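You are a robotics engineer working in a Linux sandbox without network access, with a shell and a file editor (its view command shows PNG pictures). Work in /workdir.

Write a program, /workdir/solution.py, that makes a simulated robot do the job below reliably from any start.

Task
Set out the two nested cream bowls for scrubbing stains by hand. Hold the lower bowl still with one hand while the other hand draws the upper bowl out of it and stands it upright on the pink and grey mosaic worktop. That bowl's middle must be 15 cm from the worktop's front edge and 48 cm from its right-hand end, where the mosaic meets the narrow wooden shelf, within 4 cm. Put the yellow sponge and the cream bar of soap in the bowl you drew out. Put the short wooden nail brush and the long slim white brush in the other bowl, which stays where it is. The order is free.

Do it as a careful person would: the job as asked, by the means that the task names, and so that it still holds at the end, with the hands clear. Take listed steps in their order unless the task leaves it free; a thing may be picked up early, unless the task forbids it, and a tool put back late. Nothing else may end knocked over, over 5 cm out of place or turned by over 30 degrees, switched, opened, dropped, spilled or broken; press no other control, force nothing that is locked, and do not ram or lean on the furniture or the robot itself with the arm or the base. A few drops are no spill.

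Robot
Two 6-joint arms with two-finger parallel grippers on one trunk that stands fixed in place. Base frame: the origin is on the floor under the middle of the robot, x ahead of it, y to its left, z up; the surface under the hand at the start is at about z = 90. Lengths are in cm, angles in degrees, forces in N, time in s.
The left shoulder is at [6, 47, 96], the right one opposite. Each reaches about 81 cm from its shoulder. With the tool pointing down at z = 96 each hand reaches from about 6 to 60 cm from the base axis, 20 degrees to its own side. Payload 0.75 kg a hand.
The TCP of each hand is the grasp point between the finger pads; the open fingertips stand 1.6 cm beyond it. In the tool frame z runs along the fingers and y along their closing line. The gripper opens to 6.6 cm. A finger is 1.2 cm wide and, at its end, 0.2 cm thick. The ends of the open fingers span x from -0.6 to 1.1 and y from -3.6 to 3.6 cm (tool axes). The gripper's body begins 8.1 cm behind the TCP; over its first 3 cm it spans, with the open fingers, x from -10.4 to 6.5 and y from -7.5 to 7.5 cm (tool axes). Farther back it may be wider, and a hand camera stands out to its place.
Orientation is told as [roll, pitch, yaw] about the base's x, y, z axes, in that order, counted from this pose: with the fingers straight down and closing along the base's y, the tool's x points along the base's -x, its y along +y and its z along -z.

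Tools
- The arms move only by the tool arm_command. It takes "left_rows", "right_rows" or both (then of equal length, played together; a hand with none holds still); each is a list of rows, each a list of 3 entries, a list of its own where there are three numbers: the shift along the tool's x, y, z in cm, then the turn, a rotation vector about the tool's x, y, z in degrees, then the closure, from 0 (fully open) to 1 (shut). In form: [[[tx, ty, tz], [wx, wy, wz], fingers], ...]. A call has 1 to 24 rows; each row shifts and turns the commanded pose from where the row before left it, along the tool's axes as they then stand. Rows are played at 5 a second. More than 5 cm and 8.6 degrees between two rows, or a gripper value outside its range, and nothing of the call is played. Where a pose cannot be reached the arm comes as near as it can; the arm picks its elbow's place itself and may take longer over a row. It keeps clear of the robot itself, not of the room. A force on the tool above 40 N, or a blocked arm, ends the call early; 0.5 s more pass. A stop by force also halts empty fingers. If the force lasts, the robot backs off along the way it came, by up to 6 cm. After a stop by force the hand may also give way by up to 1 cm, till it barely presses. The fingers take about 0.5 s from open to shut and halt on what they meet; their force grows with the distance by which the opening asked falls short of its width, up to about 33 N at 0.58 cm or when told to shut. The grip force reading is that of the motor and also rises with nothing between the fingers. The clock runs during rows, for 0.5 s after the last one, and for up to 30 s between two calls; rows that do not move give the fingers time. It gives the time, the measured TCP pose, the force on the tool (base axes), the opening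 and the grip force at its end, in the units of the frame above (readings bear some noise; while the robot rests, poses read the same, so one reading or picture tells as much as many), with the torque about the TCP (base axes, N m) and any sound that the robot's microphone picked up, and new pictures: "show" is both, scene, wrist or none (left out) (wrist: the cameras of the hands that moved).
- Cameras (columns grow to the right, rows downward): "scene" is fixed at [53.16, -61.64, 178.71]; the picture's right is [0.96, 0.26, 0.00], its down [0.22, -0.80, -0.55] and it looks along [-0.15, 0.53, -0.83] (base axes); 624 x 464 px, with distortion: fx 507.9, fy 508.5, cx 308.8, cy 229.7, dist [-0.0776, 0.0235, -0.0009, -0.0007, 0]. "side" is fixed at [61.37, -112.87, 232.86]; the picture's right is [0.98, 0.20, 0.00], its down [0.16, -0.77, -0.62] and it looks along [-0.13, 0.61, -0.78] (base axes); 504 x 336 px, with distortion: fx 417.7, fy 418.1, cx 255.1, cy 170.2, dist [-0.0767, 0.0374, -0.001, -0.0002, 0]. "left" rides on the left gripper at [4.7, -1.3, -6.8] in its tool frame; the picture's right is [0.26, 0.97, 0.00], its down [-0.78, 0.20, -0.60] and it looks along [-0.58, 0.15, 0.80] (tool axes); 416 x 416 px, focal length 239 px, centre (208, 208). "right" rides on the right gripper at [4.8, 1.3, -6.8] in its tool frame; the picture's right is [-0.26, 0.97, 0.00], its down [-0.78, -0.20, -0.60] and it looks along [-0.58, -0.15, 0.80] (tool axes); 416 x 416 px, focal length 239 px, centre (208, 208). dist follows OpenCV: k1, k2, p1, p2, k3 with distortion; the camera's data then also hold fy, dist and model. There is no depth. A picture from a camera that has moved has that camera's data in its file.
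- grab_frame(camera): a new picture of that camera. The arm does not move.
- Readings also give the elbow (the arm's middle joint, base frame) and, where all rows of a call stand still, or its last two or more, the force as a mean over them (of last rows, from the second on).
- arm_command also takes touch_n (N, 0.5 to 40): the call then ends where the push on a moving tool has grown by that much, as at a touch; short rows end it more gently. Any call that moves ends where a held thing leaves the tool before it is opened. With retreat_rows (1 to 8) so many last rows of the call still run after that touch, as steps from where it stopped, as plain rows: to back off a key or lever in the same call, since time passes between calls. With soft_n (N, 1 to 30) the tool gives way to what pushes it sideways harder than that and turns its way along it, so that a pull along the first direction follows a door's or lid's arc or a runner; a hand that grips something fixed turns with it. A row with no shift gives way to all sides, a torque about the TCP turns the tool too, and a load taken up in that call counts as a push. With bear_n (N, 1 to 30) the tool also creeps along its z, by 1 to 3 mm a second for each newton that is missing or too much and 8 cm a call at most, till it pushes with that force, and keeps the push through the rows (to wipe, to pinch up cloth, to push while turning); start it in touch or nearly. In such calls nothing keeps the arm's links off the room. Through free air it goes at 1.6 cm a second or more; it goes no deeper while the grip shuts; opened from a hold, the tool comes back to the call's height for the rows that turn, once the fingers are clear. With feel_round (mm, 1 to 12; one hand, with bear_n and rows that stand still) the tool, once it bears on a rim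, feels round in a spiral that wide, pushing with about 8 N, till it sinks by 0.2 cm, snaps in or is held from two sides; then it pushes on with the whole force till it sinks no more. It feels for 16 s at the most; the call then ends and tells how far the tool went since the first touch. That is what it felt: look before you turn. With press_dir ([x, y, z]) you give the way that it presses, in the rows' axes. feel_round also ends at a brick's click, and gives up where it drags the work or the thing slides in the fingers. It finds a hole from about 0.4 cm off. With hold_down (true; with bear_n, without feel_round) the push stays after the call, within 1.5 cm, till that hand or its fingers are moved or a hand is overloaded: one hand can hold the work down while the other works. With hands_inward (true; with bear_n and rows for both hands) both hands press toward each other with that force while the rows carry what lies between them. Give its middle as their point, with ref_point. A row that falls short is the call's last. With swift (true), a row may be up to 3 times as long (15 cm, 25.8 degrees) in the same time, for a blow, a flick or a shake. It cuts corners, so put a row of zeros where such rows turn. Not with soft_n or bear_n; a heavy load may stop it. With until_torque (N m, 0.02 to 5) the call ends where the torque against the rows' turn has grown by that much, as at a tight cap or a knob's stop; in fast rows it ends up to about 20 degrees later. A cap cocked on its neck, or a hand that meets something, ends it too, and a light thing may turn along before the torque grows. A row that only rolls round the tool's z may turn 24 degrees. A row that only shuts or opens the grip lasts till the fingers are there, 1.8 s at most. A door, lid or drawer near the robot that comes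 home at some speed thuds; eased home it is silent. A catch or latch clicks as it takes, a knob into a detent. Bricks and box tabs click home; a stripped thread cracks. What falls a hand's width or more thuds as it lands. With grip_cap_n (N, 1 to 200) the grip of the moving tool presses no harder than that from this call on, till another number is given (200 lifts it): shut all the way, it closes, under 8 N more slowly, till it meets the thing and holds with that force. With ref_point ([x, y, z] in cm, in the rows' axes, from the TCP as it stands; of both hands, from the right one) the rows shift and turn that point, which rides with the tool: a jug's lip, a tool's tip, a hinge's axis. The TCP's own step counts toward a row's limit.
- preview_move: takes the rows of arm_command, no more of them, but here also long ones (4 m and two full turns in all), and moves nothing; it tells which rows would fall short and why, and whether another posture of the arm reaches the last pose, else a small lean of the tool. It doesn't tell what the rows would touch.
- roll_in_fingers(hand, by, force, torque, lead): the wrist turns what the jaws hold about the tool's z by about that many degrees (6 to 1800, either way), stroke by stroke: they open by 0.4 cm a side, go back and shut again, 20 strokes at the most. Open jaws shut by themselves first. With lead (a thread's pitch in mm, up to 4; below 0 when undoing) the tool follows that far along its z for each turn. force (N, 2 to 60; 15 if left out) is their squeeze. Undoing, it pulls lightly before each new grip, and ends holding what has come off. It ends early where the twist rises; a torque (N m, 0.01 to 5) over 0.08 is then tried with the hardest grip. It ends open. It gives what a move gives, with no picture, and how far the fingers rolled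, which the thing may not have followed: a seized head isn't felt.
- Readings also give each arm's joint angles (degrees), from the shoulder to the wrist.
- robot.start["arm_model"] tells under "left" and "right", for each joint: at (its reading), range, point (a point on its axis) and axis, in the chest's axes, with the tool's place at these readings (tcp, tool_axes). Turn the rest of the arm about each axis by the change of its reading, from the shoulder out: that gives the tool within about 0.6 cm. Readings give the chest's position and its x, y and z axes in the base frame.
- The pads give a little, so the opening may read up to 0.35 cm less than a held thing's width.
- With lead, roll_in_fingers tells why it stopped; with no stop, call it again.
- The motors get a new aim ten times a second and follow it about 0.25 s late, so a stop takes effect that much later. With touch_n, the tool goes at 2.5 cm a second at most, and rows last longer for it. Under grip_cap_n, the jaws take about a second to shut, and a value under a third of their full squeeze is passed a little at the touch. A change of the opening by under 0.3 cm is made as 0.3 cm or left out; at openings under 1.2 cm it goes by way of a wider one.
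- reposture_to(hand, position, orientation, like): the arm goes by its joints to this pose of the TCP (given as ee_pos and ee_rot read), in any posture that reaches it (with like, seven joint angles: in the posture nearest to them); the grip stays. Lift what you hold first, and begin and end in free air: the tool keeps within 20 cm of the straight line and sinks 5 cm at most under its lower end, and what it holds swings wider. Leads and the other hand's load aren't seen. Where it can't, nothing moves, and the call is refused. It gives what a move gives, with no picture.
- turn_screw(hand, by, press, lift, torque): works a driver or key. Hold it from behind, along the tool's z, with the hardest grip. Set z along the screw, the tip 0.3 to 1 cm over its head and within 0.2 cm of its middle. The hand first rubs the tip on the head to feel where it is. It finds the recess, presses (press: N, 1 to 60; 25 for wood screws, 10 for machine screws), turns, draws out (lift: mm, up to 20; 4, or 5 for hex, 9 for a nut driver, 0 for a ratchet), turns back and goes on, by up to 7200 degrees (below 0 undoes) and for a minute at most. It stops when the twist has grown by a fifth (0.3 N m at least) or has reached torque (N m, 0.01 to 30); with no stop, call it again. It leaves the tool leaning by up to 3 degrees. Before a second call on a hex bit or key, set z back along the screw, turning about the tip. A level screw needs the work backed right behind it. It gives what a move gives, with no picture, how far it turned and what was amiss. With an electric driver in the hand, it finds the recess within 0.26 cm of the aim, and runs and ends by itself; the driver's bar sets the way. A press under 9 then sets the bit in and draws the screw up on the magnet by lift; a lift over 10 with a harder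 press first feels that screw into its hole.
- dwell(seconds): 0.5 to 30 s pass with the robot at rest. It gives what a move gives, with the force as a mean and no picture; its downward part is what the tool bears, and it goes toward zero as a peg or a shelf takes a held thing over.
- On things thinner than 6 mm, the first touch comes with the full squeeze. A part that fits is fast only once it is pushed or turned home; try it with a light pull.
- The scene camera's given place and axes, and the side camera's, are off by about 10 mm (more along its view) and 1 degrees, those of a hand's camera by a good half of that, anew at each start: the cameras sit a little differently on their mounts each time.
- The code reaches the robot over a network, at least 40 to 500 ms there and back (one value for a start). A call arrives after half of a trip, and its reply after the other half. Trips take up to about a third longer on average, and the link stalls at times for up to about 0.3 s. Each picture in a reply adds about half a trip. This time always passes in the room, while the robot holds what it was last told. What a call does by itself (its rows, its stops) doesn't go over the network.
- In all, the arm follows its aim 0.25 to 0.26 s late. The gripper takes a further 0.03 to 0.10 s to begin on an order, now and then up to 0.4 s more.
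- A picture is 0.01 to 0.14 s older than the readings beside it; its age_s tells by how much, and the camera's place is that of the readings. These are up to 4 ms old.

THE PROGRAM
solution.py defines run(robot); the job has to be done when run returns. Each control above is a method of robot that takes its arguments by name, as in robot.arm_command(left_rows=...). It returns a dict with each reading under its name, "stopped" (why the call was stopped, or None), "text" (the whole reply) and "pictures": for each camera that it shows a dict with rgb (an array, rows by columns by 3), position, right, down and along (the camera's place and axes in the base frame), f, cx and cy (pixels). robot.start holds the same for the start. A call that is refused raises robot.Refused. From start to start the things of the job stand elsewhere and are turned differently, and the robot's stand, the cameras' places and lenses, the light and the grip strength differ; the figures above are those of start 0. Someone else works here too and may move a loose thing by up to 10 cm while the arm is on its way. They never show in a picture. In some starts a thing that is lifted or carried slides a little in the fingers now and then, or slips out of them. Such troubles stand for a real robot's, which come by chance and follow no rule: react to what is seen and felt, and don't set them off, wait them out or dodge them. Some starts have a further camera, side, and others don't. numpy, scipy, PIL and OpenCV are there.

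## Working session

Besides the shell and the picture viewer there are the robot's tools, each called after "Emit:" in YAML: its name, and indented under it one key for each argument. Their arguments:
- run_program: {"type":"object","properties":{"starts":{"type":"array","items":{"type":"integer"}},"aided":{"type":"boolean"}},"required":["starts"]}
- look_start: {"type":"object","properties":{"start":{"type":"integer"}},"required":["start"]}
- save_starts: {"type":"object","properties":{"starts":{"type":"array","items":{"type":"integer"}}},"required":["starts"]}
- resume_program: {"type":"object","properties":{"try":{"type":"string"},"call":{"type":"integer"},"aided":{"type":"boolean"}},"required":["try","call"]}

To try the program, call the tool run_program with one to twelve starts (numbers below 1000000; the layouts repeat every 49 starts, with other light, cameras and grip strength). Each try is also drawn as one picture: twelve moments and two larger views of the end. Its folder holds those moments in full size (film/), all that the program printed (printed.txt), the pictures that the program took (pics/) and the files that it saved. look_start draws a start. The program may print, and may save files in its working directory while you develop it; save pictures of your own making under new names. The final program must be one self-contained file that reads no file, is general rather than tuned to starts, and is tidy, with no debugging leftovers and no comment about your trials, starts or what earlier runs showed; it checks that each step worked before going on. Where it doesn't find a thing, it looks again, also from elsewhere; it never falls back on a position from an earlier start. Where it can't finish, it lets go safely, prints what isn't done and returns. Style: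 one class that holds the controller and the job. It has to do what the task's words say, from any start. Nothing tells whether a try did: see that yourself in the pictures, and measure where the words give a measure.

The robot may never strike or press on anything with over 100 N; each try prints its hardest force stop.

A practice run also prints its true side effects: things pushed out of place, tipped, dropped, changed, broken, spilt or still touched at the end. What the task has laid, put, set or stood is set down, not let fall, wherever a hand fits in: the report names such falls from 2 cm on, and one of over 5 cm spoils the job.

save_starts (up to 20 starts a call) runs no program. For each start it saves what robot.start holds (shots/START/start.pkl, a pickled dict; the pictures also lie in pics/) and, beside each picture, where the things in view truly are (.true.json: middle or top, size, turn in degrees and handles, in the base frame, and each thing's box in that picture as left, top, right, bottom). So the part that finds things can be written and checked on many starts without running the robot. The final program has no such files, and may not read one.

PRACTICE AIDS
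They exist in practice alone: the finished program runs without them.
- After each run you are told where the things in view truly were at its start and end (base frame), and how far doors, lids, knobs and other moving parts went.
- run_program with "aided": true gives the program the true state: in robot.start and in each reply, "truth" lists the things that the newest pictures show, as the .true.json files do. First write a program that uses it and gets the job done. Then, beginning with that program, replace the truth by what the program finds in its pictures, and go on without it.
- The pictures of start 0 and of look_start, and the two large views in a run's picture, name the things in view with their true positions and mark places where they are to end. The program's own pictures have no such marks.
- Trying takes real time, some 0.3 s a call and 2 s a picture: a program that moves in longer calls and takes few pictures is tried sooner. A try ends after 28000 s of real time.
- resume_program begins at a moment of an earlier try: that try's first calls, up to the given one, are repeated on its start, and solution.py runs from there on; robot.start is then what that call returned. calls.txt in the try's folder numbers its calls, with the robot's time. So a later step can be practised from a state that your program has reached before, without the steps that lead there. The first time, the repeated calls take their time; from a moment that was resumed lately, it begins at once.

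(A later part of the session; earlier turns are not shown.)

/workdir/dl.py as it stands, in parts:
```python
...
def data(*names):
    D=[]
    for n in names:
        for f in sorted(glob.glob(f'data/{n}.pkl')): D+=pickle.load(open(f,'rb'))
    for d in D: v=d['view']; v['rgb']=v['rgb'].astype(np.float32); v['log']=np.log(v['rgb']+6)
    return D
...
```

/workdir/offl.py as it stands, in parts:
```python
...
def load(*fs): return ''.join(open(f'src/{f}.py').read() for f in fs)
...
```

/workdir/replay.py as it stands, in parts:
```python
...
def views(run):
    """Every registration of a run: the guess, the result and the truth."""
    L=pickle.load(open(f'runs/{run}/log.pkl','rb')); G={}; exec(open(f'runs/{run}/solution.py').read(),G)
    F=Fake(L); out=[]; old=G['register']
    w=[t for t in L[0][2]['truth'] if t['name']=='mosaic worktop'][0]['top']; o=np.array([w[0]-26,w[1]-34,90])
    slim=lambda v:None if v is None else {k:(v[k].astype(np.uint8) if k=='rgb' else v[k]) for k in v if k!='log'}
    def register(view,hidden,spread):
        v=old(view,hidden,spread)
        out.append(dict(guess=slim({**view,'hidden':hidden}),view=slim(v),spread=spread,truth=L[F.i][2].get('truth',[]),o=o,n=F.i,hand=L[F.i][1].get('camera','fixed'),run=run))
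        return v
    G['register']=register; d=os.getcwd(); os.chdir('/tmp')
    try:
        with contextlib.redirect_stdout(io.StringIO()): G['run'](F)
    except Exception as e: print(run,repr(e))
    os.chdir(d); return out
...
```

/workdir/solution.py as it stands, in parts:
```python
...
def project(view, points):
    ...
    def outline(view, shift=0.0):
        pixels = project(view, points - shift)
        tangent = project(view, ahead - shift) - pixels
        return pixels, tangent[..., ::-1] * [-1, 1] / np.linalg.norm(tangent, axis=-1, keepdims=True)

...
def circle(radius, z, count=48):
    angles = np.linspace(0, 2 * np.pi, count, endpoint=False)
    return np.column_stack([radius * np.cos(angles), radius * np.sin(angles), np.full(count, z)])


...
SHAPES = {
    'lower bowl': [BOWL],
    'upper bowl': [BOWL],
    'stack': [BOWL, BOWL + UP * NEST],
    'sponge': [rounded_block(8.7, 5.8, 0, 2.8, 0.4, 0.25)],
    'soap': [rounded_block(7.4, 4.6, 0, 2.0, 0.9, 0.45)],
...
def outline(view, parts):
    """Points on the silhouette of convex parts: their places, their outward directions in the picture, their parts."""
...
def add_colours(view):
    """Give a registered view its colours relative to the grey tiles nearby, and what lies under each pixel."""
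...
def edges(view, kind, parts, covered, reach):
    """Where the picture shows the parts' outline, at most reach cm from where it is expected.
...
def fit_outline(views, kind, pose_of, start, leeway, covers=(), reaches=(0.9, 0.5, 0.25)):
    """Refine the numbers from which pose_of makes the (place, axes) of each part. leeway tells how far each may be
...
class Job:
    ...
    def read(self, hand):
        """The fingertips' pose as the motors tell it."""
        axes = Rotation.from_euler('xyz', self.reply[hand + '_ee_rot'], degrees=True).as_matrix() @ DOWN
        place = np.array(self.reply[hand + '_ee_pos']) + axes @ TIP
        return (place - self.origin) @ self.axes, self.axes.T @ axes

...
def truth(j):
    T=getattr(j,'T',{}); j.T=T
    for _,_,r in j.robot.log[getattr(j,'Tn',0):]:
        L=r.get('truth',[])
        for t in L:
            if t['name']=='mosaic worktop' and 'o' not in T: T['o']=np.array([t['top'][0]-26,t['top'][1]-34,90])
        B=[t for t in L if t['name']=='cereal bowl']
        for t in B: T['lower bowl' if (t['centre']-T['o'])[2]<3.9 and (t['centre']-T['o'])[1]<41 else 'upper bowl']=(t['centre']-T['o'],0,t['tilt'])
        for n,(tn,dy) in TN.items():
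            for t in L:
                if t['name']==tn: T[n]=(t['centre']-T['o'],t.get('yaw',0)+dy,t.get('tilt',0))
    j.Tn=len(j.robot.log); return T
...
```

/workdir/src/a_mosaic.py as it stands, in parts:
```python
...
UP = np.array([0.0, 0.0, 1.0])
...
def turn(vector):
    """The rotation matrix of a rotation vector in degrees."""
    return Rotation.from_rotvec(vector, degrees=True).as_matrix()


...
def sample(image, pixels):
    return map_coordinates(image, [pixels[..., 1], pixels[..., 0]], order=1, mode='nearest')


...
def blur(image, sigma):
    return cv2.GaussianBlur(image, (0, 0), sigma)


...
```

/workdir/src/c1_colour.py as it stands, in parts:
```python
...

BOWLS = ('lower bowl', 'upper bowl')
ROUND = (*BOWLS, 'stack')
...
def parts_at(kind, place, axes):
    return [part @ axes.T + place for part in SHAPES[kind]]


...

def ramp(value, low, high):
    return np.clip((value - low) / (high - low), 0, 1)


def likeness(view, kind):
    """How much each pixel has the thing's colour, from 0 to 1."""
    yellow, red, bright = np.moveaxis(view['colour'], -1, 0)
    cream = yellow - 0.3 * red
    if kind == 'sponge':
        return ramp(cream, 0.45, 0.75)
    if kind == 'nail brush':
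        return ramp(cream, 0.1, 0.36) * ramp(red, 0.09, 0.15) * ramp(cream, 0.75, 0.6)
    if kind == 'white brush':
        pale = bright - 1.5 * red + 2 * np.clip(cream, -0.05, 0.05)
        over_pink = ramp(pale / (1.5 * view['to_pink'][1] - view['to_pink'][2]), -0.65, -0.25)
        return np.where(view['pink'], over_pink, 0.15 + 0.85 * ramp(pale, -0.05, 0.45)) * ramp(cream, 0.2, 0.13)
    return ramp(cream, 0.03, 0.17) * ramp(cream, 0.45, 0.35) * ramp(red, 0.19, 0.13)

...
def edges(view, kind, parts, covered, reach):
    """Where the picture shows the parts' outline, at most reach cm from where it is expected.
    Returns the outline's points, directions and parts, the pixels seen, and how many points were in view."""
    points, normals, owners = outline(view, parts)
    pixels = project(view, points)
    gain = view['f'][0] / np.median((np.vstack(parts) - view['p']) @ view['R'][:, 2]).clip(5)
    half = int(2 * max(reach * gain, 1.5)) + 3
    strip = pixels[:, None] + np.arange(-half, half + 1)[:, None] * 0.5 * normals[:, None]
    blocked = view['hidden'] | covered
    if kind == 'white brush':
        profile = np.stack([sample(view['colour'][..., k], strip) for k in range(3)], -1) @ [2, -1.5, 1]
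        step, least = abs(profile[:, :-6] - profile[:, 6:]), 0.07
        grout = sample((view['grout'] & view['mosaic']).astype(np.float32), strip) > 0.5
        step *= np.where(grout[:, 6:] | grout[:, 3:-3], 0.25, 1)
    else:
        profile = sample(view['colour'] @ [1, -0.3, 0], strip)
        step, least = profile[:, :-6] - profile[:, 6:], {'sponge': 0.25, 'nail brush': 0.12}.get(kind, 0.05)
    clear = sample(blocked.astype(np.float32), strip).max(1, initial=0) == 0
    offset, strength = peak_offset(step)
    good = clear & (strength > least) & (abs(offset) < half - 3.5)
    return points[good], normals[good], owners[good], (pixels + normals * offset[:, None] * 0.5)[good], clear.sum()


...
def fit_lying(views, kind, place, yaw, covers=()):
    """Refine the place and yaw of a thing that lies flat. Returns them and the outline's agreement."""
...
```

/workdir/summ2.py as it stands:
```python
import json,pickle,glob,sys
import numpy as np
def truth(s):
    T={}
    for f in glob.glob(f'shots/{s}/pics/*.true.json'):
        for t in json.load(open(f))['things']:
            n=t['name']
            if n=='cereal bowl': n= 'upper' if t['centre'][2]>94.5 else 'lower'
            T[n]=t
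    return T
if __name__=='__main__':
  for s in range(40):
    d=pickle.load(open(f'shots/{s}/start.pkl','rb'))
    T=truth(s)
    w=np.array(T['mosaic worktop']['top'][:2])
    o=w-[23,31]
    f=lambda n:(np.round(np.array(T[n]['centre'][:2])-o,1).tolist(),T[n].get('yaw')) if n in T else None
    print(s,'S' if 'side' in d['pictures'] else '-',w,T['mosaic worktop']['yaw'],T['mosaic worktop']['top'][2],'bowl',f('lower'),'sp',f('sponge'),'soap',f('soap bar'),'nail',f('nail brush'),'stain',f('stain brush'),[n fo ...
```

View /workdir/v/b.png

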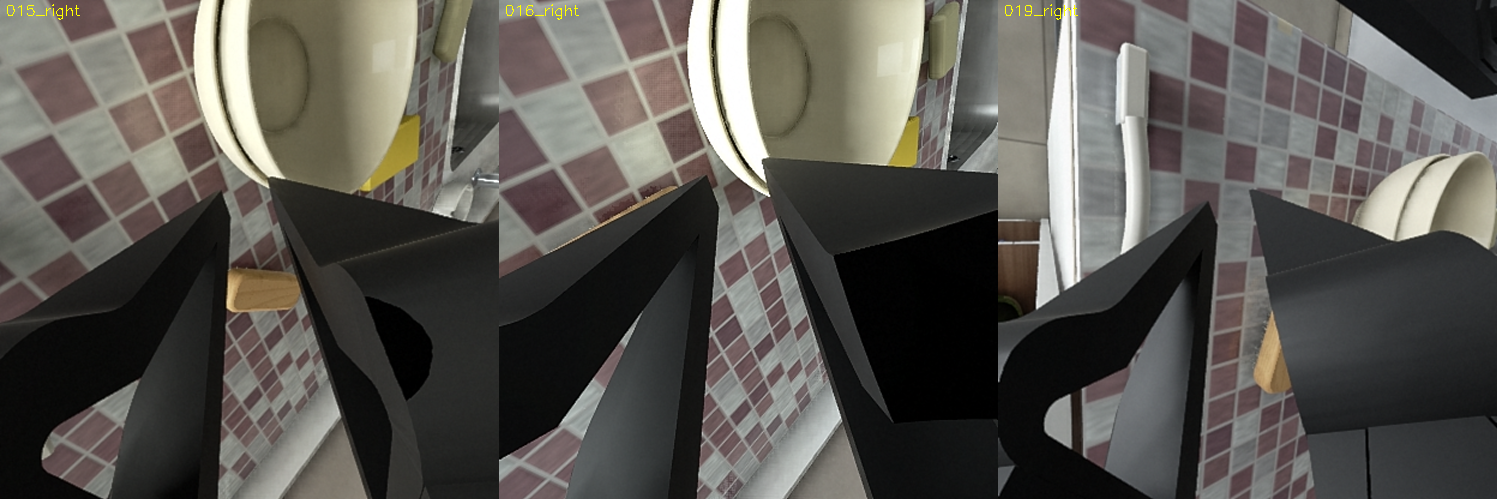

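```bash
cd /workdir && python - <<'E'
import pickle,numpy as np
np.set_printoptions(precision=2,suppress=True,linewidth=220)
L=pickle.load(open('runs/013_start14/log.pkl','rb'))
for i in range(5,len(L)):
    n,k,r=L[i]
    if n!='arm_command': continue
    print(i,n,{a:(len(b) if a.endswith('rows') else b) for a,b in k.items()},r['stopped'],r['right_ee_pos'],r['right_ee_rot'],r['right_joint angles'])
    print('   ',[l for l in r['text'].split('\n') if not l.startswith(('left_','right_','clock','chest'))])
print([k for k in L[16][2]])
E
```

```text
5 arm_command {'right_rows': 12} None [43.04, -16.16, 112.47] [-0.3, 0.4, 39.6] [39.9, 39.3, 0.0, 16.1, -0.4, 125.0, 0.1]
    ["right joints allow a turn about the tool's z of: [170.0, -170.0]"]
7 arm_command {'right_rows': 4} None [38.39, -17.13, 110.62] [-3.3, 11.8, 33.7] [43.3, 31.1, 0.0, 36.3, -1.6, 124.8, 8.4]
    ['right hand out of reach, approached as far as the arm can: row 3 (row 3: joint 5 at its end (1 is at the shoulder); short by 0.9 cm and 3.0 degrees)', "right joints allow a turn about the tool's z of: [160.0, -180.0]"]
9 arm_command {'right_rows': 9} None [39.08, -17.22, 110.59] [-2.7, 11.9, 37.0] [42.7, 32.8, 0.0, 33.4, -1.9, 126.0, 4.3]
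    ['right hand out of reach, approached as far as the arm can: row 1 (row 1: joint 5 at its end (1 is at the shoulder); short by 1.0 cm and 2.0 degrees)', "right joints allow a turn about the tool's z of: [170.0, -180.0]"]
11 arm_command {'right_rows': 14} None [39.3, -17.06, 110.56] [-2.6, 11.5, 36.3] [42.6, 33.3, 0.0, 32.5, -1.7, 125.9, 5.1]
    ['right hand out of reach, approached as far as the arm can: row 1 (row 1: joint 5 at its end (1 is at the shoulder); short by 1.5 cm and 5.0 degrees)', "right joints allow a turn about the tool's z of: [170.0, -180.0]"]
15 arm_command {'right_rows': 1} None [39.39, -17.07, 110.54] [-2.8, 11.2, 36.2] [42.5, 33.3, 0.0, 32.5, -1.9, 125.7, 5.1]
    ["right joints allow a turn about the tool's z of: [170.0, -180.0]"]
16 arm_command {'right_rows': 8} None [47.77, -22.38, 101.89] [40.2, 12.3, 33.8] [16.9, 40.7, 0.0, 45.6, 38.3, 113.0, -3.1]
    ["right joints allow a turn about the tool's z of: [170.0, -170.0]"]
18 arm_command {'right_rows': 12} None [39.39, -8.61, 96.88] [41.3, 7.7, 1.7] [35.2, 19.7, 0.0, 90.8, 45.3, 58.5, 15.6]
    ["right joints allow a turn about the tool's z of: [160.0, -190.0]"]
['stopped', 'text', 'clock', 'left_ee_pos', 'left_ee_rot', 'left_wrist_force', 'left_torque', 'left_gripper_width', 'left_grasp_force', 'left_joint angles', 'left_elbow', 'right_ee_pos', 'right_ee_rot', 'right_wrist_force', 'right_torque', 'right_gripper_width', 'right_grasp_force', 'right_joint angles', 'right_elbow', "right joints allow a turn about the tool's z of", 'chest position', 'chest axes', 'truth', 'pictures']
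```

```bash
cd /workdir && cat dl.py | head -40; cat > edge1.py <<'E'
import pickle,sys,numpy as np,cv2
np.set_printoptions(precision=2,suppress=True,linewidth=220)
G={}; exec(open('solution.py').read(),G); globals().update(G)
def load(run,n):
    v=[v for v in pickle.load(open(f'data/{run}.pkl','rb')) if v['n']==n][0]
    w=dict(v['view']); w['rgb']=w['rgb'].astype(np.float32); w['log']=np.log(w['rgb']+6)
    return add_colours(w),v
ims=[]
for a in sys.argv[1:]:
    run,n=a.split(':'); w,v=load(run,int(n))
    B=sorted([t['centre']-v['o'] for t in v['truth'] if t['name']=='cereal bowl'],key=lambda c:c[2])
    pose_of=lambda x:[(np.r_[x[:2]+s*x[2:],0],np.eye(3)) for s in (0,1)]
    x,share=fit_outline([w],'stack',pose_of,[*B[0][:2],0,0],[1,1,.02,.02]); print(a,B,x,share)
    parts=[p+q[0] for p,q in zip(SHAPES['stack'],pose_of(x))]
    im=cv2.resize(w['rgb'].astype(np.uint8)[...,::-1],None,fx=2,fy=2,interpolation=cv2.INTER_CUBIC)
    for p in project(w,outline(w,parts)[0]): cv2.circle(im,tuple((2*p+.5).round().astype(int)),1,(255,0,0),-1)
    e=edges(w,'stack',parts,np.zeros((416,416),bool),.25); print(len(e[0]),e[-1])
    for p in e[3]: cv2.circle(im,tuple((2*p+.5).round().astype(int)),1,(0,0,255),-1)
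    c=w['colour']@[1,-.3,0]; c=cv2.resize(np.clip(128+c*400,0,255).astype(np.uint8),None,fx=2,fy=2)
    ims.append(np.vstack([im[:400],np.dstack([c]*3)[:400]]))
cv2.imwrite('v/c.png',np.hstack(ims))
E
python edge1.py 013_start4:13 013_start1:13
```

```text
import pickle,glob
for f in('a_mosaic','b_fingers','c1_colour'): exec(open(f'src/{f}.py').read())
def data(*names):
    D=[]
    for n in names:
        for f in sorted(glob.glob(f'data/{n}.pkl')): D+=pickle.load(open(f,'rb'))
    for d in D: v=d['view']; v['rgb']=v['rgb'].astype(np.float32); v['log']=np.log(v['rgb']+6)
    return D
def tr(d,name):
    L=[t for t in d['truth'] if t['name']==name]
    return [(np.array(t['centre'])-d['o'],t.get('yaw',0),t) for t in L]
013_start4:13 [array([14.4, 29. ,  3.4]), array([14.4, 29. ,  5.9])] [14.08 29.31  0.   -0.  ] 0.28125
29 96
013_start1:13 [array([15.4, 29. ,  3.4]), array([15.4, 29. ,  5.9])] [14.98 29.33  0.   -0.  ] 0.16923076923076924
13 66
```

View /workdir/v/c.png

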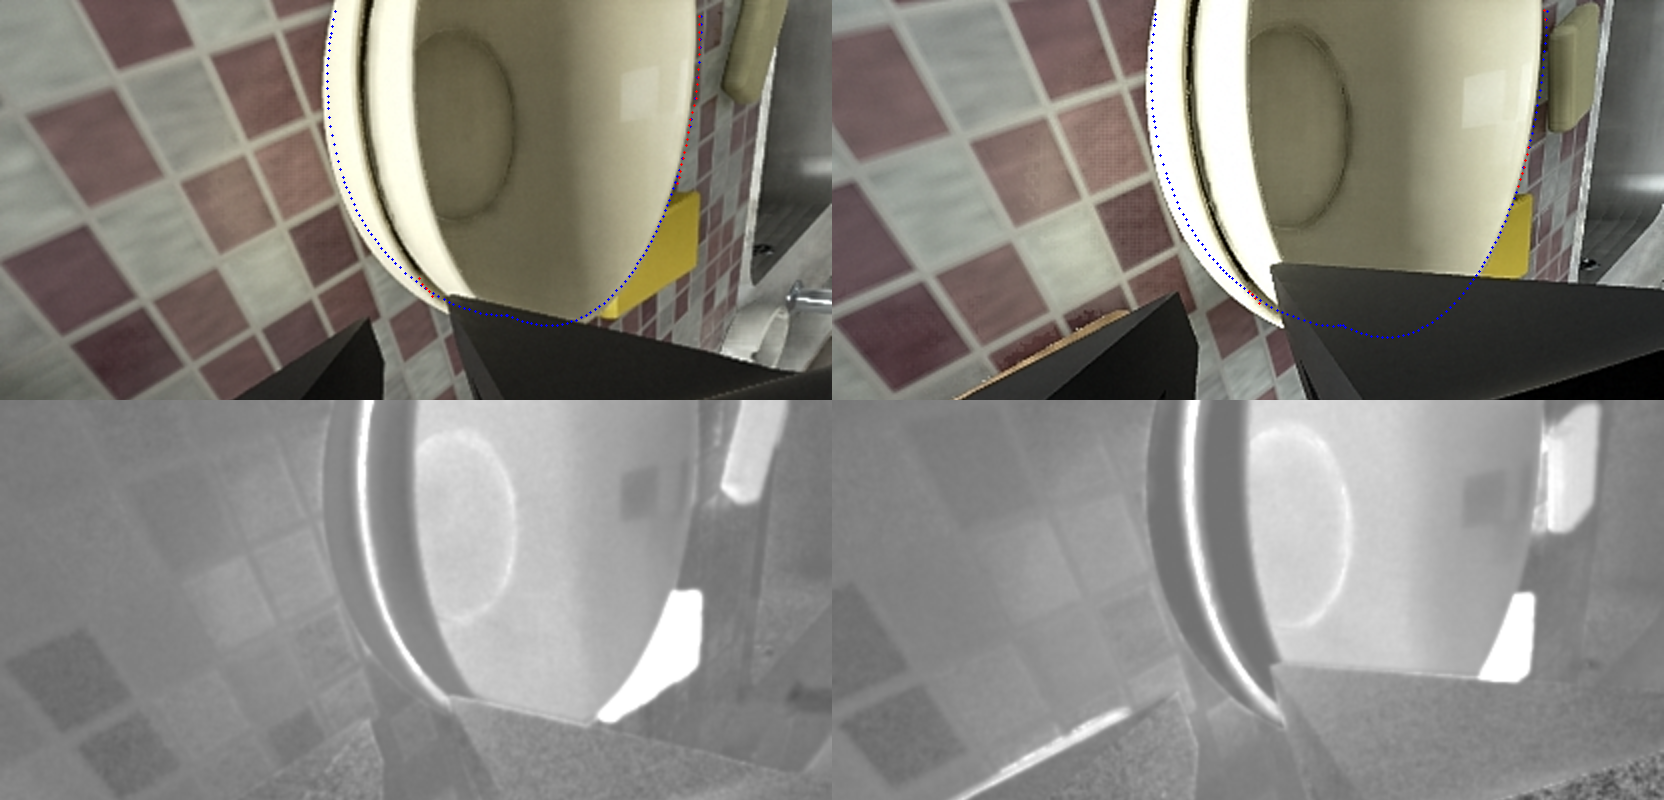

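```bash
cd /workdir && python replay.py 013_start0 >/dev/null; ls data; python - <<'E'
import re
s=open('src/c1_colour.py').read()
s=s.replace("""def ramp(value, low, high):
    return np.clip((value - low) / (high - low), 0, 1)


def likeness(view, kind):
    \"\"\"How much each pixel has the thing's colour, from 0 to 1.\"\"\"
    yellow, red, bright = np.moveaxis(view['colour'], -1, 0)
    cream = yellow - 0.3 * red
""","""def ramp(value, low, high):
    return np.clip((value - low) / (high - low), 0, 1)


def creaminess(view, kind):
    \"\"\"How yellowish each pixel is. Cream things turn white where they are overexposed.\"\"\"
    cream = view['colour'] @ [1, -0.3, 0]
    if kind in ROUND or kind == 'soap':
        cream += GLARE[2] * ramp(blur(view['rgb'][..., 1], 0.7), *GLARE[:2])
    return cream


def likeness(view, kind):
    \"\"\"How much each pixel has the thing's colour, from 0 to 1.\"\"\"
    _, red, bright = np.moveaxis(view['colour'], -1, 0)
    cream = creaminess(view, kind)
""")
s=s.replace("profile = sample(view['colour'] @ [1, -0.3, 0], strip)","profile = sample(creaminess(view, kind), strip)")
s=s.replace("BOWLS = ('lower bowl'","GLARE = [190, 250, 0.22]\nBOWLS = ('lower bowl'")
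open('src/c1_colour.py','w').write(s)
E
cat > ev1.py <<'E'
import pickle,glob,sys
for f in('a_mosaic','b_fingers','c1_colour'): exec(open(f'src/{f}.py').read())
np.set_printoptions(precision=2,suppress=True,linewidth=220)
D=[]
for f in sorted(glob.glob('data/*.pkl')):
    try: L=pickle.load(open(f,'rb'))
    except Exception: continue
    if not isinstance(L,list): continue
    for d in L:
        if not isinstance(d,dict) or not d.get('view') or d.get('hand')=='fixed' or 'run' not in d: continue
        B=sorted([(t['centre']-d['o'],t['tilt']) for t in d['truth'] if t['name']=='cereal bowl'],key=lambda c:c[0][2])
        if len(B)<2 or B[1][0][2]>5.95 or B[1][1]>1: continue
        v=dict(d['view']); v['rgb']=v['rgb'].astype(np.float32); v['log']=np.log(v['rgb']+6)
        if np.linalg.norm(v['p']-B[0][0])>28: continue
        cov=[]
        for t in d['truth']:
            if t['name']=='sponge': cov+=parts_at('sponge',(t['centre']-d['o'])*[1,1,0],turn(UP*(t['yaw']+90)))
        D.append((d['run'],d['n'],d['hand'][0],add_colours(v),B,cov))
print(len(D))
pose_of=lambda x:[(np.r_[x[:2]+s*x[2:],0],np.eye(3)) for s in (0,1)]
R={}
for g in ([190,250,0],[190,250,.22],[170,250,.3],[210,250,.25]):
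    GLARE[:]=g; E=[]
    for run,n,h,v,B,cov in D:
        sl=(B[1][0]-B[0][0])[:2]
        x,share=fit_outline([v],'stack',pose_of,[*(B[0][0][:2]+[.2,.2]),*sl],[1,1,.02,.02],cov)
        E.append([*(x[:2]-B[0][0][:2]),share])
    E=np.array(E); R[str(g)]=E; e=np.hypot(E[:,0],E[:,1])
    print(g,'mean',E.mean(0),'err pct',np.percentile(e,[50,75,90,100]),'share pct',np.percentile(E[:,2],[0,10,25,50]))
for k,(run,n,h,v,B,cov) in enumerate(D):
    if k%2==0: print(run,n,h,R['[190, 250, 0]'][k],R['[190, 250, 0.22]'][k],v['quality'])
E
python ev1.py
```

```text
008_start0.pkl
010_start0.pkl
011_start0.pkl
012_start0.pkl
012_start4.pkl
013_start0.pkl
013_start1.pkl
013_start14.pkl
013_start4.pkl
shots.pklTraceback (most recent call last):
  File "/workdir/ev1.py", line 17, in <module>
    if t['name']=='sponge': cov+=parts_at('sponge',(t['centre']-d['o'])*[1,1,0],turn(UP*(t['yaw']+90)))
                                                                                         ~^^^^^^^
KeyError: 'yaw'
```

```bash
cd /workdir && sed -i "s/t\['yaw'\]+90/t.get('yaw',0)+90/" ev1.py && python ev1.py
```

```text
106
[190, 250, 0] mean [-0.02  0.03  0.51] err pct [0.2  0.33 0.71 1.55] share pct [0.   0.21 0.4  0.5 ]
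[190, 250, 0.22] mean [-0.01  0.02  0.71] err pct [0.1  0.14 0.28 1.55] share pct [0.   0.39 0.59 0.76]
[170, 250, 0.3] mean [-0.03 -0.    0.85] err pct [0.05 0.1  0.15 1.55] share pct [0.   0.65 0.79 0.92]
[210, 250, 0.25] mean [-0.03  0.06  0.59] err pct [0.16 0.29 0.55 1.55] share pct [0.   0.32 0.44 0.58]
008_start0 10 l [ 0.04 -0.01  0.93] [ 0.04 -0.01  0.93] (0.66, 436)
008_start0 21 l [-0.1  -0.03  1.  ] [-0.1  -0.03  1.  ] (0.59, 359)
008_start0 25 l [-0.09 -0.03  1.  ] [-0.09 -0.03  1.  ] (0.54, 73)
008_start0 62 r [0.09 0.73 0.34] [ 0.14 -0.03  0.73] (0.85, 379)
008_start0 69 r [-0.7   1.14  0.15] [-0.7   1.14  0.15] (0.86, 313)
008_start0 87 r [0.8  0.18 0.68] [ 0.17 -0.05  0.78] (0.83, 382)
008_start0 101 r [-0.71  0.97  0.21] [-0.02 -0.    0.7 ] (0.84, 297)
008_start0 111 r [-0.08 -0.11  0.31] [-0.2   0.21  0.6 ] (0.84, 270)
008_start0 118 r [0.47 0.16 0.66] [ 0.01 -0.04  0.82] (0.83, 365)
008_start0 132 r [-0.19  0.13  0.33] [ 0.06 -0.05  0.53] (0.83, 327)
008_start0 140 r [-0.44  0.52  0.21] [-0.17  0.17  0.62] (0.83, 281)
008_start0 149 r [0.41 0.16 0.86] [-0.02 -0.04  0.74] (0.83, 364)
008_start0 158 r [-0.19  0.08  0.45] [-0.01 -0.04  0.65] (0.82, 325)
008_start0 168 r [-0.21  0.11  0.37] [-0.22  0.13  0.42] (0.81, 274)
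010_start0 11 r [-0.16 -0.01  0.49] [-0.02  0.04  0.94] (0.88, 454)
010_start0 20 r [-0.04 -0.17  0.53] [-0.14  0.02  0.77] (0.88, 229)
010_start0 29 r [-0.03 -0.14  0.59] [0.   0.02 0.97] (0.88, 212)
010_start0 33 r [-0.23  0.19  0.55] [-0.06  0.06  0.8 ] (0.88, 211)
010_start0 37 r [-0.2   0.18  0.61] [ 0.02 -0.01  0.92] (0.87, 221)
010_start0 41 r [-0.04 -0.19  0.39] [-0.06  0.03  0.86] (0.88, 162)
010_start0 48 l [0.06 0.01 0.96] [0.06 0.01 0.96] (0.68, 337)
010_start0 55 l [-0.11 -0.17  0.92] [-0.11 -0.17  0.92] (0.74, 93)
010_start0 88 r [-0.07 -0.21  0.32] [-0.15  0.08  0.39] (0.81, 486)
010_start0 93 r [0.2 0.2 0. ] [0.2 0.2 0. ] (0.84, 522)
010_start0 116 l [0.   0.02 0.15] [0.   0.02 0.15] (0.73, 452)
011_start0 8 r [-0.16  0.09  0.57] [0.   0.1  0.83] (0.89, 418)
011_start0 18 r [-0.24  0.17  0.51] [-0.01  0.02  0.88] (0.89, 251)
011_start0 28 r [-0.25  0.19  0.54] [-0.12 -0.03  0.64] (0.88, 252)
011_start0 37 r [-0.3   0.28  0.5 ] [-0.02  0.03  0.88] (0.89, 261)
011_start0 46 r [-0.03 -0.14  0.55] [-0.03 -0.14  0.55] (0.88, 258)
011_start0 57 r [-0.02 -0.15  0.52] [-0.05  0.03  0.92] (0.87, 257)
011_start0 67 r [-0.04 -0.2   0.45] [ 0.02 -0.01  0.88] (0.87, 265)
011_start0 77 r [-0.05 -0.18  0.44] [-0.07 -0.01  0.9 ] (0.86, 244)
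011_start0 84 r [-0.07 -0.23  0.52] [-0.12  0.01  0.61] (0.82, 235)
011_start0 95 r [-0.09 -0.19  0.45] [-0.12 -0.04  0.64] (0.83, 233)
011_start0 104 r [-0.05 -0.2   0.44] [-0.05 -0.19  0.44] (0.82, 235)
011_start0 115 r [-0.05 -0.14  0.43] [-0.07  0.02  0.87] (0.82, 237)
011_start0 125 r [-0.13 -0.18  0.5 ] [-0.17 -0.02  0.67] (0.82, 246)
011_start0 134 r [-0.03 -0.17  0.5 ] [-0.05  0.    0.92] (0.79, 239)
011_start0 143 r [-0.01 -0.21  0.71] [ 0.   -0.14  0.78] (0.79, 154)
011_start0 153 r [-0.03  0.11  0.49] [-0.08 -0.07  0.66] (0.74, 147)
011_start0 162 r [-0.04 -0.2   0.5 ] [-0.02 -0.08  0.64] (0.73, 148)
011_start0 170 r [-0.03 -0.18  0.57] [-0.01 -0.08  0.66] (0.74, 146)
012_start0 12 l [-0.05  0.01  0.93] [-0.05  0.01  0.93] (0.72, 369)
012_start0 30 r [0.26 0.34 0.43] [0.04 0.06 0.61] (0.83, 266)
012_start0 44 l [-0.04 -0.01  0.98] [-0.04 -0.01  0.98] (0.72, 318)
012_start0 54 r [0.03 0.01 0.39] [0.05 0.03 0.54] (0.81, 248)
012_start4 17 r [0.17 0.08 0.41] [-0.03  0.1   0.98] (0.87, 305)
012_start4 47 r [-0.12 -0.11  0.43] [0.13 0.06 0.36] (0.87, 448)
012_start4 60 r [-0.15 -0.14  0.31] [0.07 0.03 0.34] (0.86, 431)
013_start0 15 r [0.24 0.21 0.54] [0.1  0.06 0.69] (0.88, 256)
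013_start0 43 l [-0.03  0.01  0.9 ] [-0.03  0.01  0.9 ] (0.73, 309)
013_start1 13 r [-0.41  0.33  0.2 ] [-0.09  0.04  0.88] (0.89, 355)
```

```bash
cd /workdir && sed -i 's/for g in (\[190,250,0\].*/for g in ([170,250,.3],[150,250,.3],[150,250,.45],[130,250,.4],[110,250,.5],[170,250,.45]):/; /^for k,(run/,$d' ev1.py && cat >> ev1.py <<'E'
for k,(run,n,h,v,B,cov) in enumerate(D):
    r=R['[150, 250, 0.45]'][k]
    if r[2]<.6 or np.hypot(*r[:2])>.15: print(run,n,h,r,v['quality'])
E
python ev1.py; cat det1.py; cat mkshots.py
```

```text
106
[170, 250, 0.3] mean [-0.03 -0.    0.85] err pct [0.05 0.1  0.15 1.55] share pct [0.   0.65 0.79 0.92]
[150, 250, 0.3] mean [-0.03 -0.02  0.89] err pct [0.05 0.08 0.11 1.55] share pct [0.   0.78 0.9  0.95]
[150, 250, 0.45] mean [-0.03 -0.03  0.89] err pct [0.05 0.09 0.28 1.55] share pct [0.   0.75 0.88 0.94]
[130, 250, 0.4] mean [-0.03 -0.04  0.9 ] err pct [0.06 0.08 0.27 1.56] share pct [0.   0.76 0.91 0.96]
[110, 250, 0.5] mean [-0.01 -0.04  0.9 ] err pct [0.06 0.08 0.28 1.66] share pct [0.   0.76 0.91 0.98]
[170, 250, 0.45] mean [-0.03 -0.01  0.86] err pct [0.05 0.1  0.16 1.55] share pct [0.   0.68 0.84 0.93]
008_start0 10 l [-0.05 -0.31  0.67] (0.66, 436)
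008_start0 19 l [-0.01 -0.32  0.77] (0.61, 406)
010_start0 43 l [0.41 0.11 0.89] (0.71, 353)
010_start0 55 l [-0.11 -0.17  0.92] (0.74, 93)
010_start0 82 l [-0.34  0.11  0.44] (0.82, 159)
010_start0 91 r [0.2 0.2 0. ] (0.83, 223)
010_start0 93 r [0.2 0.2 0. ] (0.84, 522)
010_start0 99 r [0.2 0.2 0. ] (0.86, 118)
010_start0 116 l [0.   0.02 0.15] (0.73, 452)
010_start0 118 l [-0.8  -1.32  0.92] (0.82, 491)
012_start0 12 l [-0.2  -0.31  0.74] (0.72, 369)
012_start0 44 l [-0.21 -0.28  0.68] (0.72, 318)
012_start4 13 l [-0.17 -0.21  0.75] (0.64, 146)
013_start0 43 l [-0.2  -0.28  0.79] (0.73, 309)
from dl import *
import time,collections,sys
np.set_printoptions(precision=2,suppress=True,linewidth=200)
NM={'sponge':('sponge',90),'soap':('soap bar',90),'nail brush':('nail brush',0),'white brush':('stain brush',90),'stack':('cereal bowl',0)}
from summ2 import truth
S=data('shots'); by=collections.defaultdict(list)
for d in S: by[d['n']].append(d)
E=collections.defaultdict(list); t0=time.time()
for s,ds in by.items():
    if sys.argv[1]!='both': ds=[d for d in ds if d['hand']==sys.argv[1]]
    if not ds: continue
    V=[add_colours(d['view']) for d in ds]; cov=[]; T=truth(s)
    for k in('stack','sponge','soap','nail brush','white brush'):
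        sc,p,y=search(V,k,cov); p2,y2,db,sh=fit_lying(V,k,p,y,cov)
        if k=='stack': cov=parts_at(k,p2,np.eye(3))
        t=T.get({'stack':'lower'}.get(k,NM[k][0]))
        if t is None: print(s,k,'no truth',sc); continue
        c=np.array(t['centre'])-ds[0]['o']; ty=t.get('yaw',0)+NM[k][1]; per=360 if k=='white brush' else 180
        dy=0 if k=='stack' else (y2-ty+per/2)%per-per/2; e=((p2-c)@turn(UP*ty))[:2]
        E[k].append([sc,sh,db,*e,dy])
        if np.linalg.norm(e)>.8 or abs(dy)>6: print(s,k,'score %.2f share %.2f doubt %.2f'%(sc,sh,db),e,round(dy),c[:2])
print(time.time()-t0)
for k in E: a=np.array(E[k]); print(k,*np.percentile(a,[0,10,50,90,100],axis=0).T)
import pickle,json
exec(open('src/a_mosaic.py').read()+open('src/b_fingers.py').read())
from summ2 import truth
out=[]
for s in range(40):
    d=pickle.load(open(f'shots/{s}/start.pkl','rb')); T=truth(s); w=T['mosaic worktop']['top']; o=np.array([w[0]-26,w[1]-34,90])
    for n in('scene','side'):
        pic=d['pictures'][n]; v=make_view(pic,np.array(pic['position'])-o,np.column_stack([pic['right'],pic['down'],pic['along']]))
        v['hidden']=np.zeros(v['rgb'].shape[:2],bool); v=register(v,v['hidden'],3)
        if v is None: print('none',s,n); continue
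        v['rgb']=v['rgb'].astype(np.uint8); del v['log']
        out.append(dict(view=v,truth=json.load(open(f'shots/{s}/pics/000_{n}.true.json'))['things'],o=o,n=s,hand=n,run='shots'))
pickle.dump(out,open('data/shots.pkl','wb'))
```

```bash
cd /workdir && python - <<'E'
s=open('src/c1_colour.py').read()
s=s.replace("cream += GLARE[2] * ramp(blur(view['rgb'][..., 1], 0.7), *GLARE[:2])","cream += GLARE[2] * ramp(blur(view['rgb'][..., 1], 0.7), *GLARE[:2]) * ramp(view['colour'][..., 2], *GLARE[3:])")
s=s.replace("GLARE = [190, 250, 0.22]","GLARE = [150, 250, 0.3, 0, 0.4]")
open('src/c1_colour.py','w').write(s)
s=open('det1.py').read()
s=s.replace("p2,y2,db,sh=fit_lying(V,k,p,y,cov)","p2,y2,sh=fit_lying(V,k,p,y,cov); db=0")
s=s.replace("S=data('shots')","if len(sys.argv)>2: GLARE[:]=eval(sys.argv[2])\nS=data('shots')")
open('det1.py','w').write(s)
E
sed -i 's/for g in (\[170,250,.3\].*/for g in ([150,250,.3,-2,-1],[150,250,.3,0,.4],[130,250,.3,0,.5],[100,250,.3,0.1,.7],[0,1,.3,0.1,.9]):/; /^for k,(run/,$d' ev1.py; python ev1.py; (python det1.py both "[150,250,0,0,.4]" | tail -6 > /tmp/a.txt & python det1.py both > /tmp/b.txt; wait; cat /tmp/a.txt /tmp/b.txt)
```

```text
106
[150, 250, 0.3, -2, -1] mean [-0.03 -0.02  0.89] err pct [0.05 0.08 0.11 1.55] share pct [0.   0.78 0.9  0.95]
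[150, 250, 0.3, 0, 0.4] mean [-0.02 -0.01  0.88] err pct [0.05 0.09 0.13 1.55] share pct [0.   0.74 0.88 0.95]
[130, 250, 0.3, 0, 0.5] mean [-0.02 -0.01  0.89] err pct [0.05 0.08 0.12 1.55] share pct [0.   0.75 0.89 0.96]
[100, 250, 0.3, 0.1, 0.7] mean [-0.03 -0.    0.86] err pct [0.05 0.09 0.12 1.55] share pct [0.   0.67 0.87 0.94]
[0, 1, 0.3, 0.1, 0.9] mean [-0.03 -0.01  0.87] err pct [0.05 0.09 0.24 1.63] share pct [0.   0.66 0.86 0.95]
29.565229415893555
stack [0.43 0.73 0.95 1.1  1.2 ] [0.47 0.56 0.68 0.77 0.83] [0. 0. 0. 0. 0.] [-0.42 -0.29 -0.14 -0.03  0.06] [-0.03 -0.02  0.01  0.06  0.07] [0. 0. 0. 0. 0.]
sponge [0.46 1.19 1.29 1.37 1.39] [0.53 0.57 0.67 0.75 0.82] [0. 0. 0. 0. 0.] [-1.42 -0.57 -0.24  0.5   0.65] [-0.1  -0.03  0.03  0.11  0.17] [-5.13 -3.02 -1.79  0.98  1.41]
soap [0.84 1.12 1.3  1.38 1.38] [0.41 0.59 0.77 0.9  0.95] [0. 0. 0. 0. 0.] [-0.44 -0.31 -0.01  0.12  0.4 ] [-0.98 -0.29 -0.02  0.13  0.28] [-3.56 -1.68  0.69  3.78 30.21]
nail brush [0.83 0.92 1.13 1.26 1.33] [0.75 0.81 0.87 0.94 0.99] [0. 0. 0. 0. 0.] [-0.28 -0.15  0.04  0.16  0.19] [-0.18 -0.1  -0.01  0.11  0.21] [-1.44 -0.86  0.11  1.38  3.67]
white brush [0.38 0.43 0.57 0.81 0.9 ] [0.01 0.52 0.7  0.81 0.85] [0. 0. 0. 0. 0.] [-57.2   -0.82   0.03   1.1    6.38] [-0.69 -0.19  0.18  0.43 23.85] [-178.93   -1.98   -0.87   12.45  179.89]
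0 white brush score 0.44 share 0.01 doubt 0.00 [-57.2   23.85] 90 [24.8 10.4]
7 white brush score 0.44 share 0.68 doubt 0.00 [ 4.71 -0.37] 180 [ 3.2 10.2]
17 white brush score 0.48 share 0.51 doubt 0.00 [-1.58 -0.12] 167 [6.6 7.1]
19 white brush score 0.56 share 0.54 doubt 0.00 [-5.59  0.35] -2 [7.1 5.9]
20 white brush score 0.49 share 0.44 doubt 0.00 [ 4.49 -0.19] -179 [7.6 4.8]
25 sponge score 1.26 share 0.58 doubt 0.00 [-1.42 -0.01] 1 [28.  46.5]
27 sponge score 1.36 share 0.53 doubt 0.00 [-0.83  0.09] 1 [28.  46.5]
27 white brush score 0.45 share 0.42 doubt 0.00 [-6.04 -0.69] 4 [26.7  5.8]
31 white brush score 0.78 share 0.76 doubt 0.00 [-0.74  0.34] -2 [ 2.8 14.8]
32 sponge score 1.35 share 0.53 doubt 0.00 [-1.11  0.08] -2 [28.  46.5]
32 white brush score 0.43 share 0.57 doubt 0.00 [1.9  0.26] -1 [9.4 5.9]
33 white brush score 0.42 share 0.52 doubt 0.00 [ 6.38 -0.38] 179 [9.3 8.5]
36 soap score 1.15 share 0.38 doubt 0.00 [ 0.11 -0.61] 33 [ 9.8 64. ]
39 white brush score 0.51 share 0.64 doubt 0.00 [1.01 0.28] -1 [10.3  7.2]
30.348700284957886
stack [0.7  0.97 1.04 1.17 1.24] [0.56 0.71 0.79 0.88 0.96] [0. 0. 0. 0. 0.] [-0.22 -0.05  0.07  0.14  0.18] [-0.1  -0.05 -0.03  0.02  0.05] [0. 0. 0. 0. 0.]
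sponge [0.46 1.2  1.29 1.37 1.39] [0.53 0.57 0.67 0.75 0.82] [0. 0. 0. 0. 0.] [-1.42 -0.59 -0.28  0.5   0.65] [-0.1  -0.03  0.04  0.11  0.17] [-4.65 -3.02 -1.8   0.98  1.41]
soap [0.84 1.12 1.3  1.38 1.38] [0.38 0.62 0.77 0.9  0.97] [0. 0. 0. 0. 0.] [-0.41 -0.2  -0.01  0.11  0.33] [-0.61 -0.28 -0.01  0.12  0.22] [-3.55 -2.24  0.59  3.71 32.9 ]
nail brush [0.83 0.92 1.12 1.26 1.33] [0.75 0.81 0.87 0.95 0.99] [0. 0. 0. 0. 0.] [-0.28 -0.15  0.04  0.16  0.19] [-0.18 -0.11 -0.01  0.12  0.21] [-1.44 -0.86  0.11  1.38  3.58]
white brush [0.38 0.43 0.57 0.81 0.9 ] [0.01 0.52 0.7  0.81 0.85] [0. 0. 0. 0. 0.] [-57.2   -0.82   0.03   1.1    6.38] [-0.69 -0.19  0.18  0.43 23.85] [-178.93   -1.98   -0.85   12.45  179.89]
```

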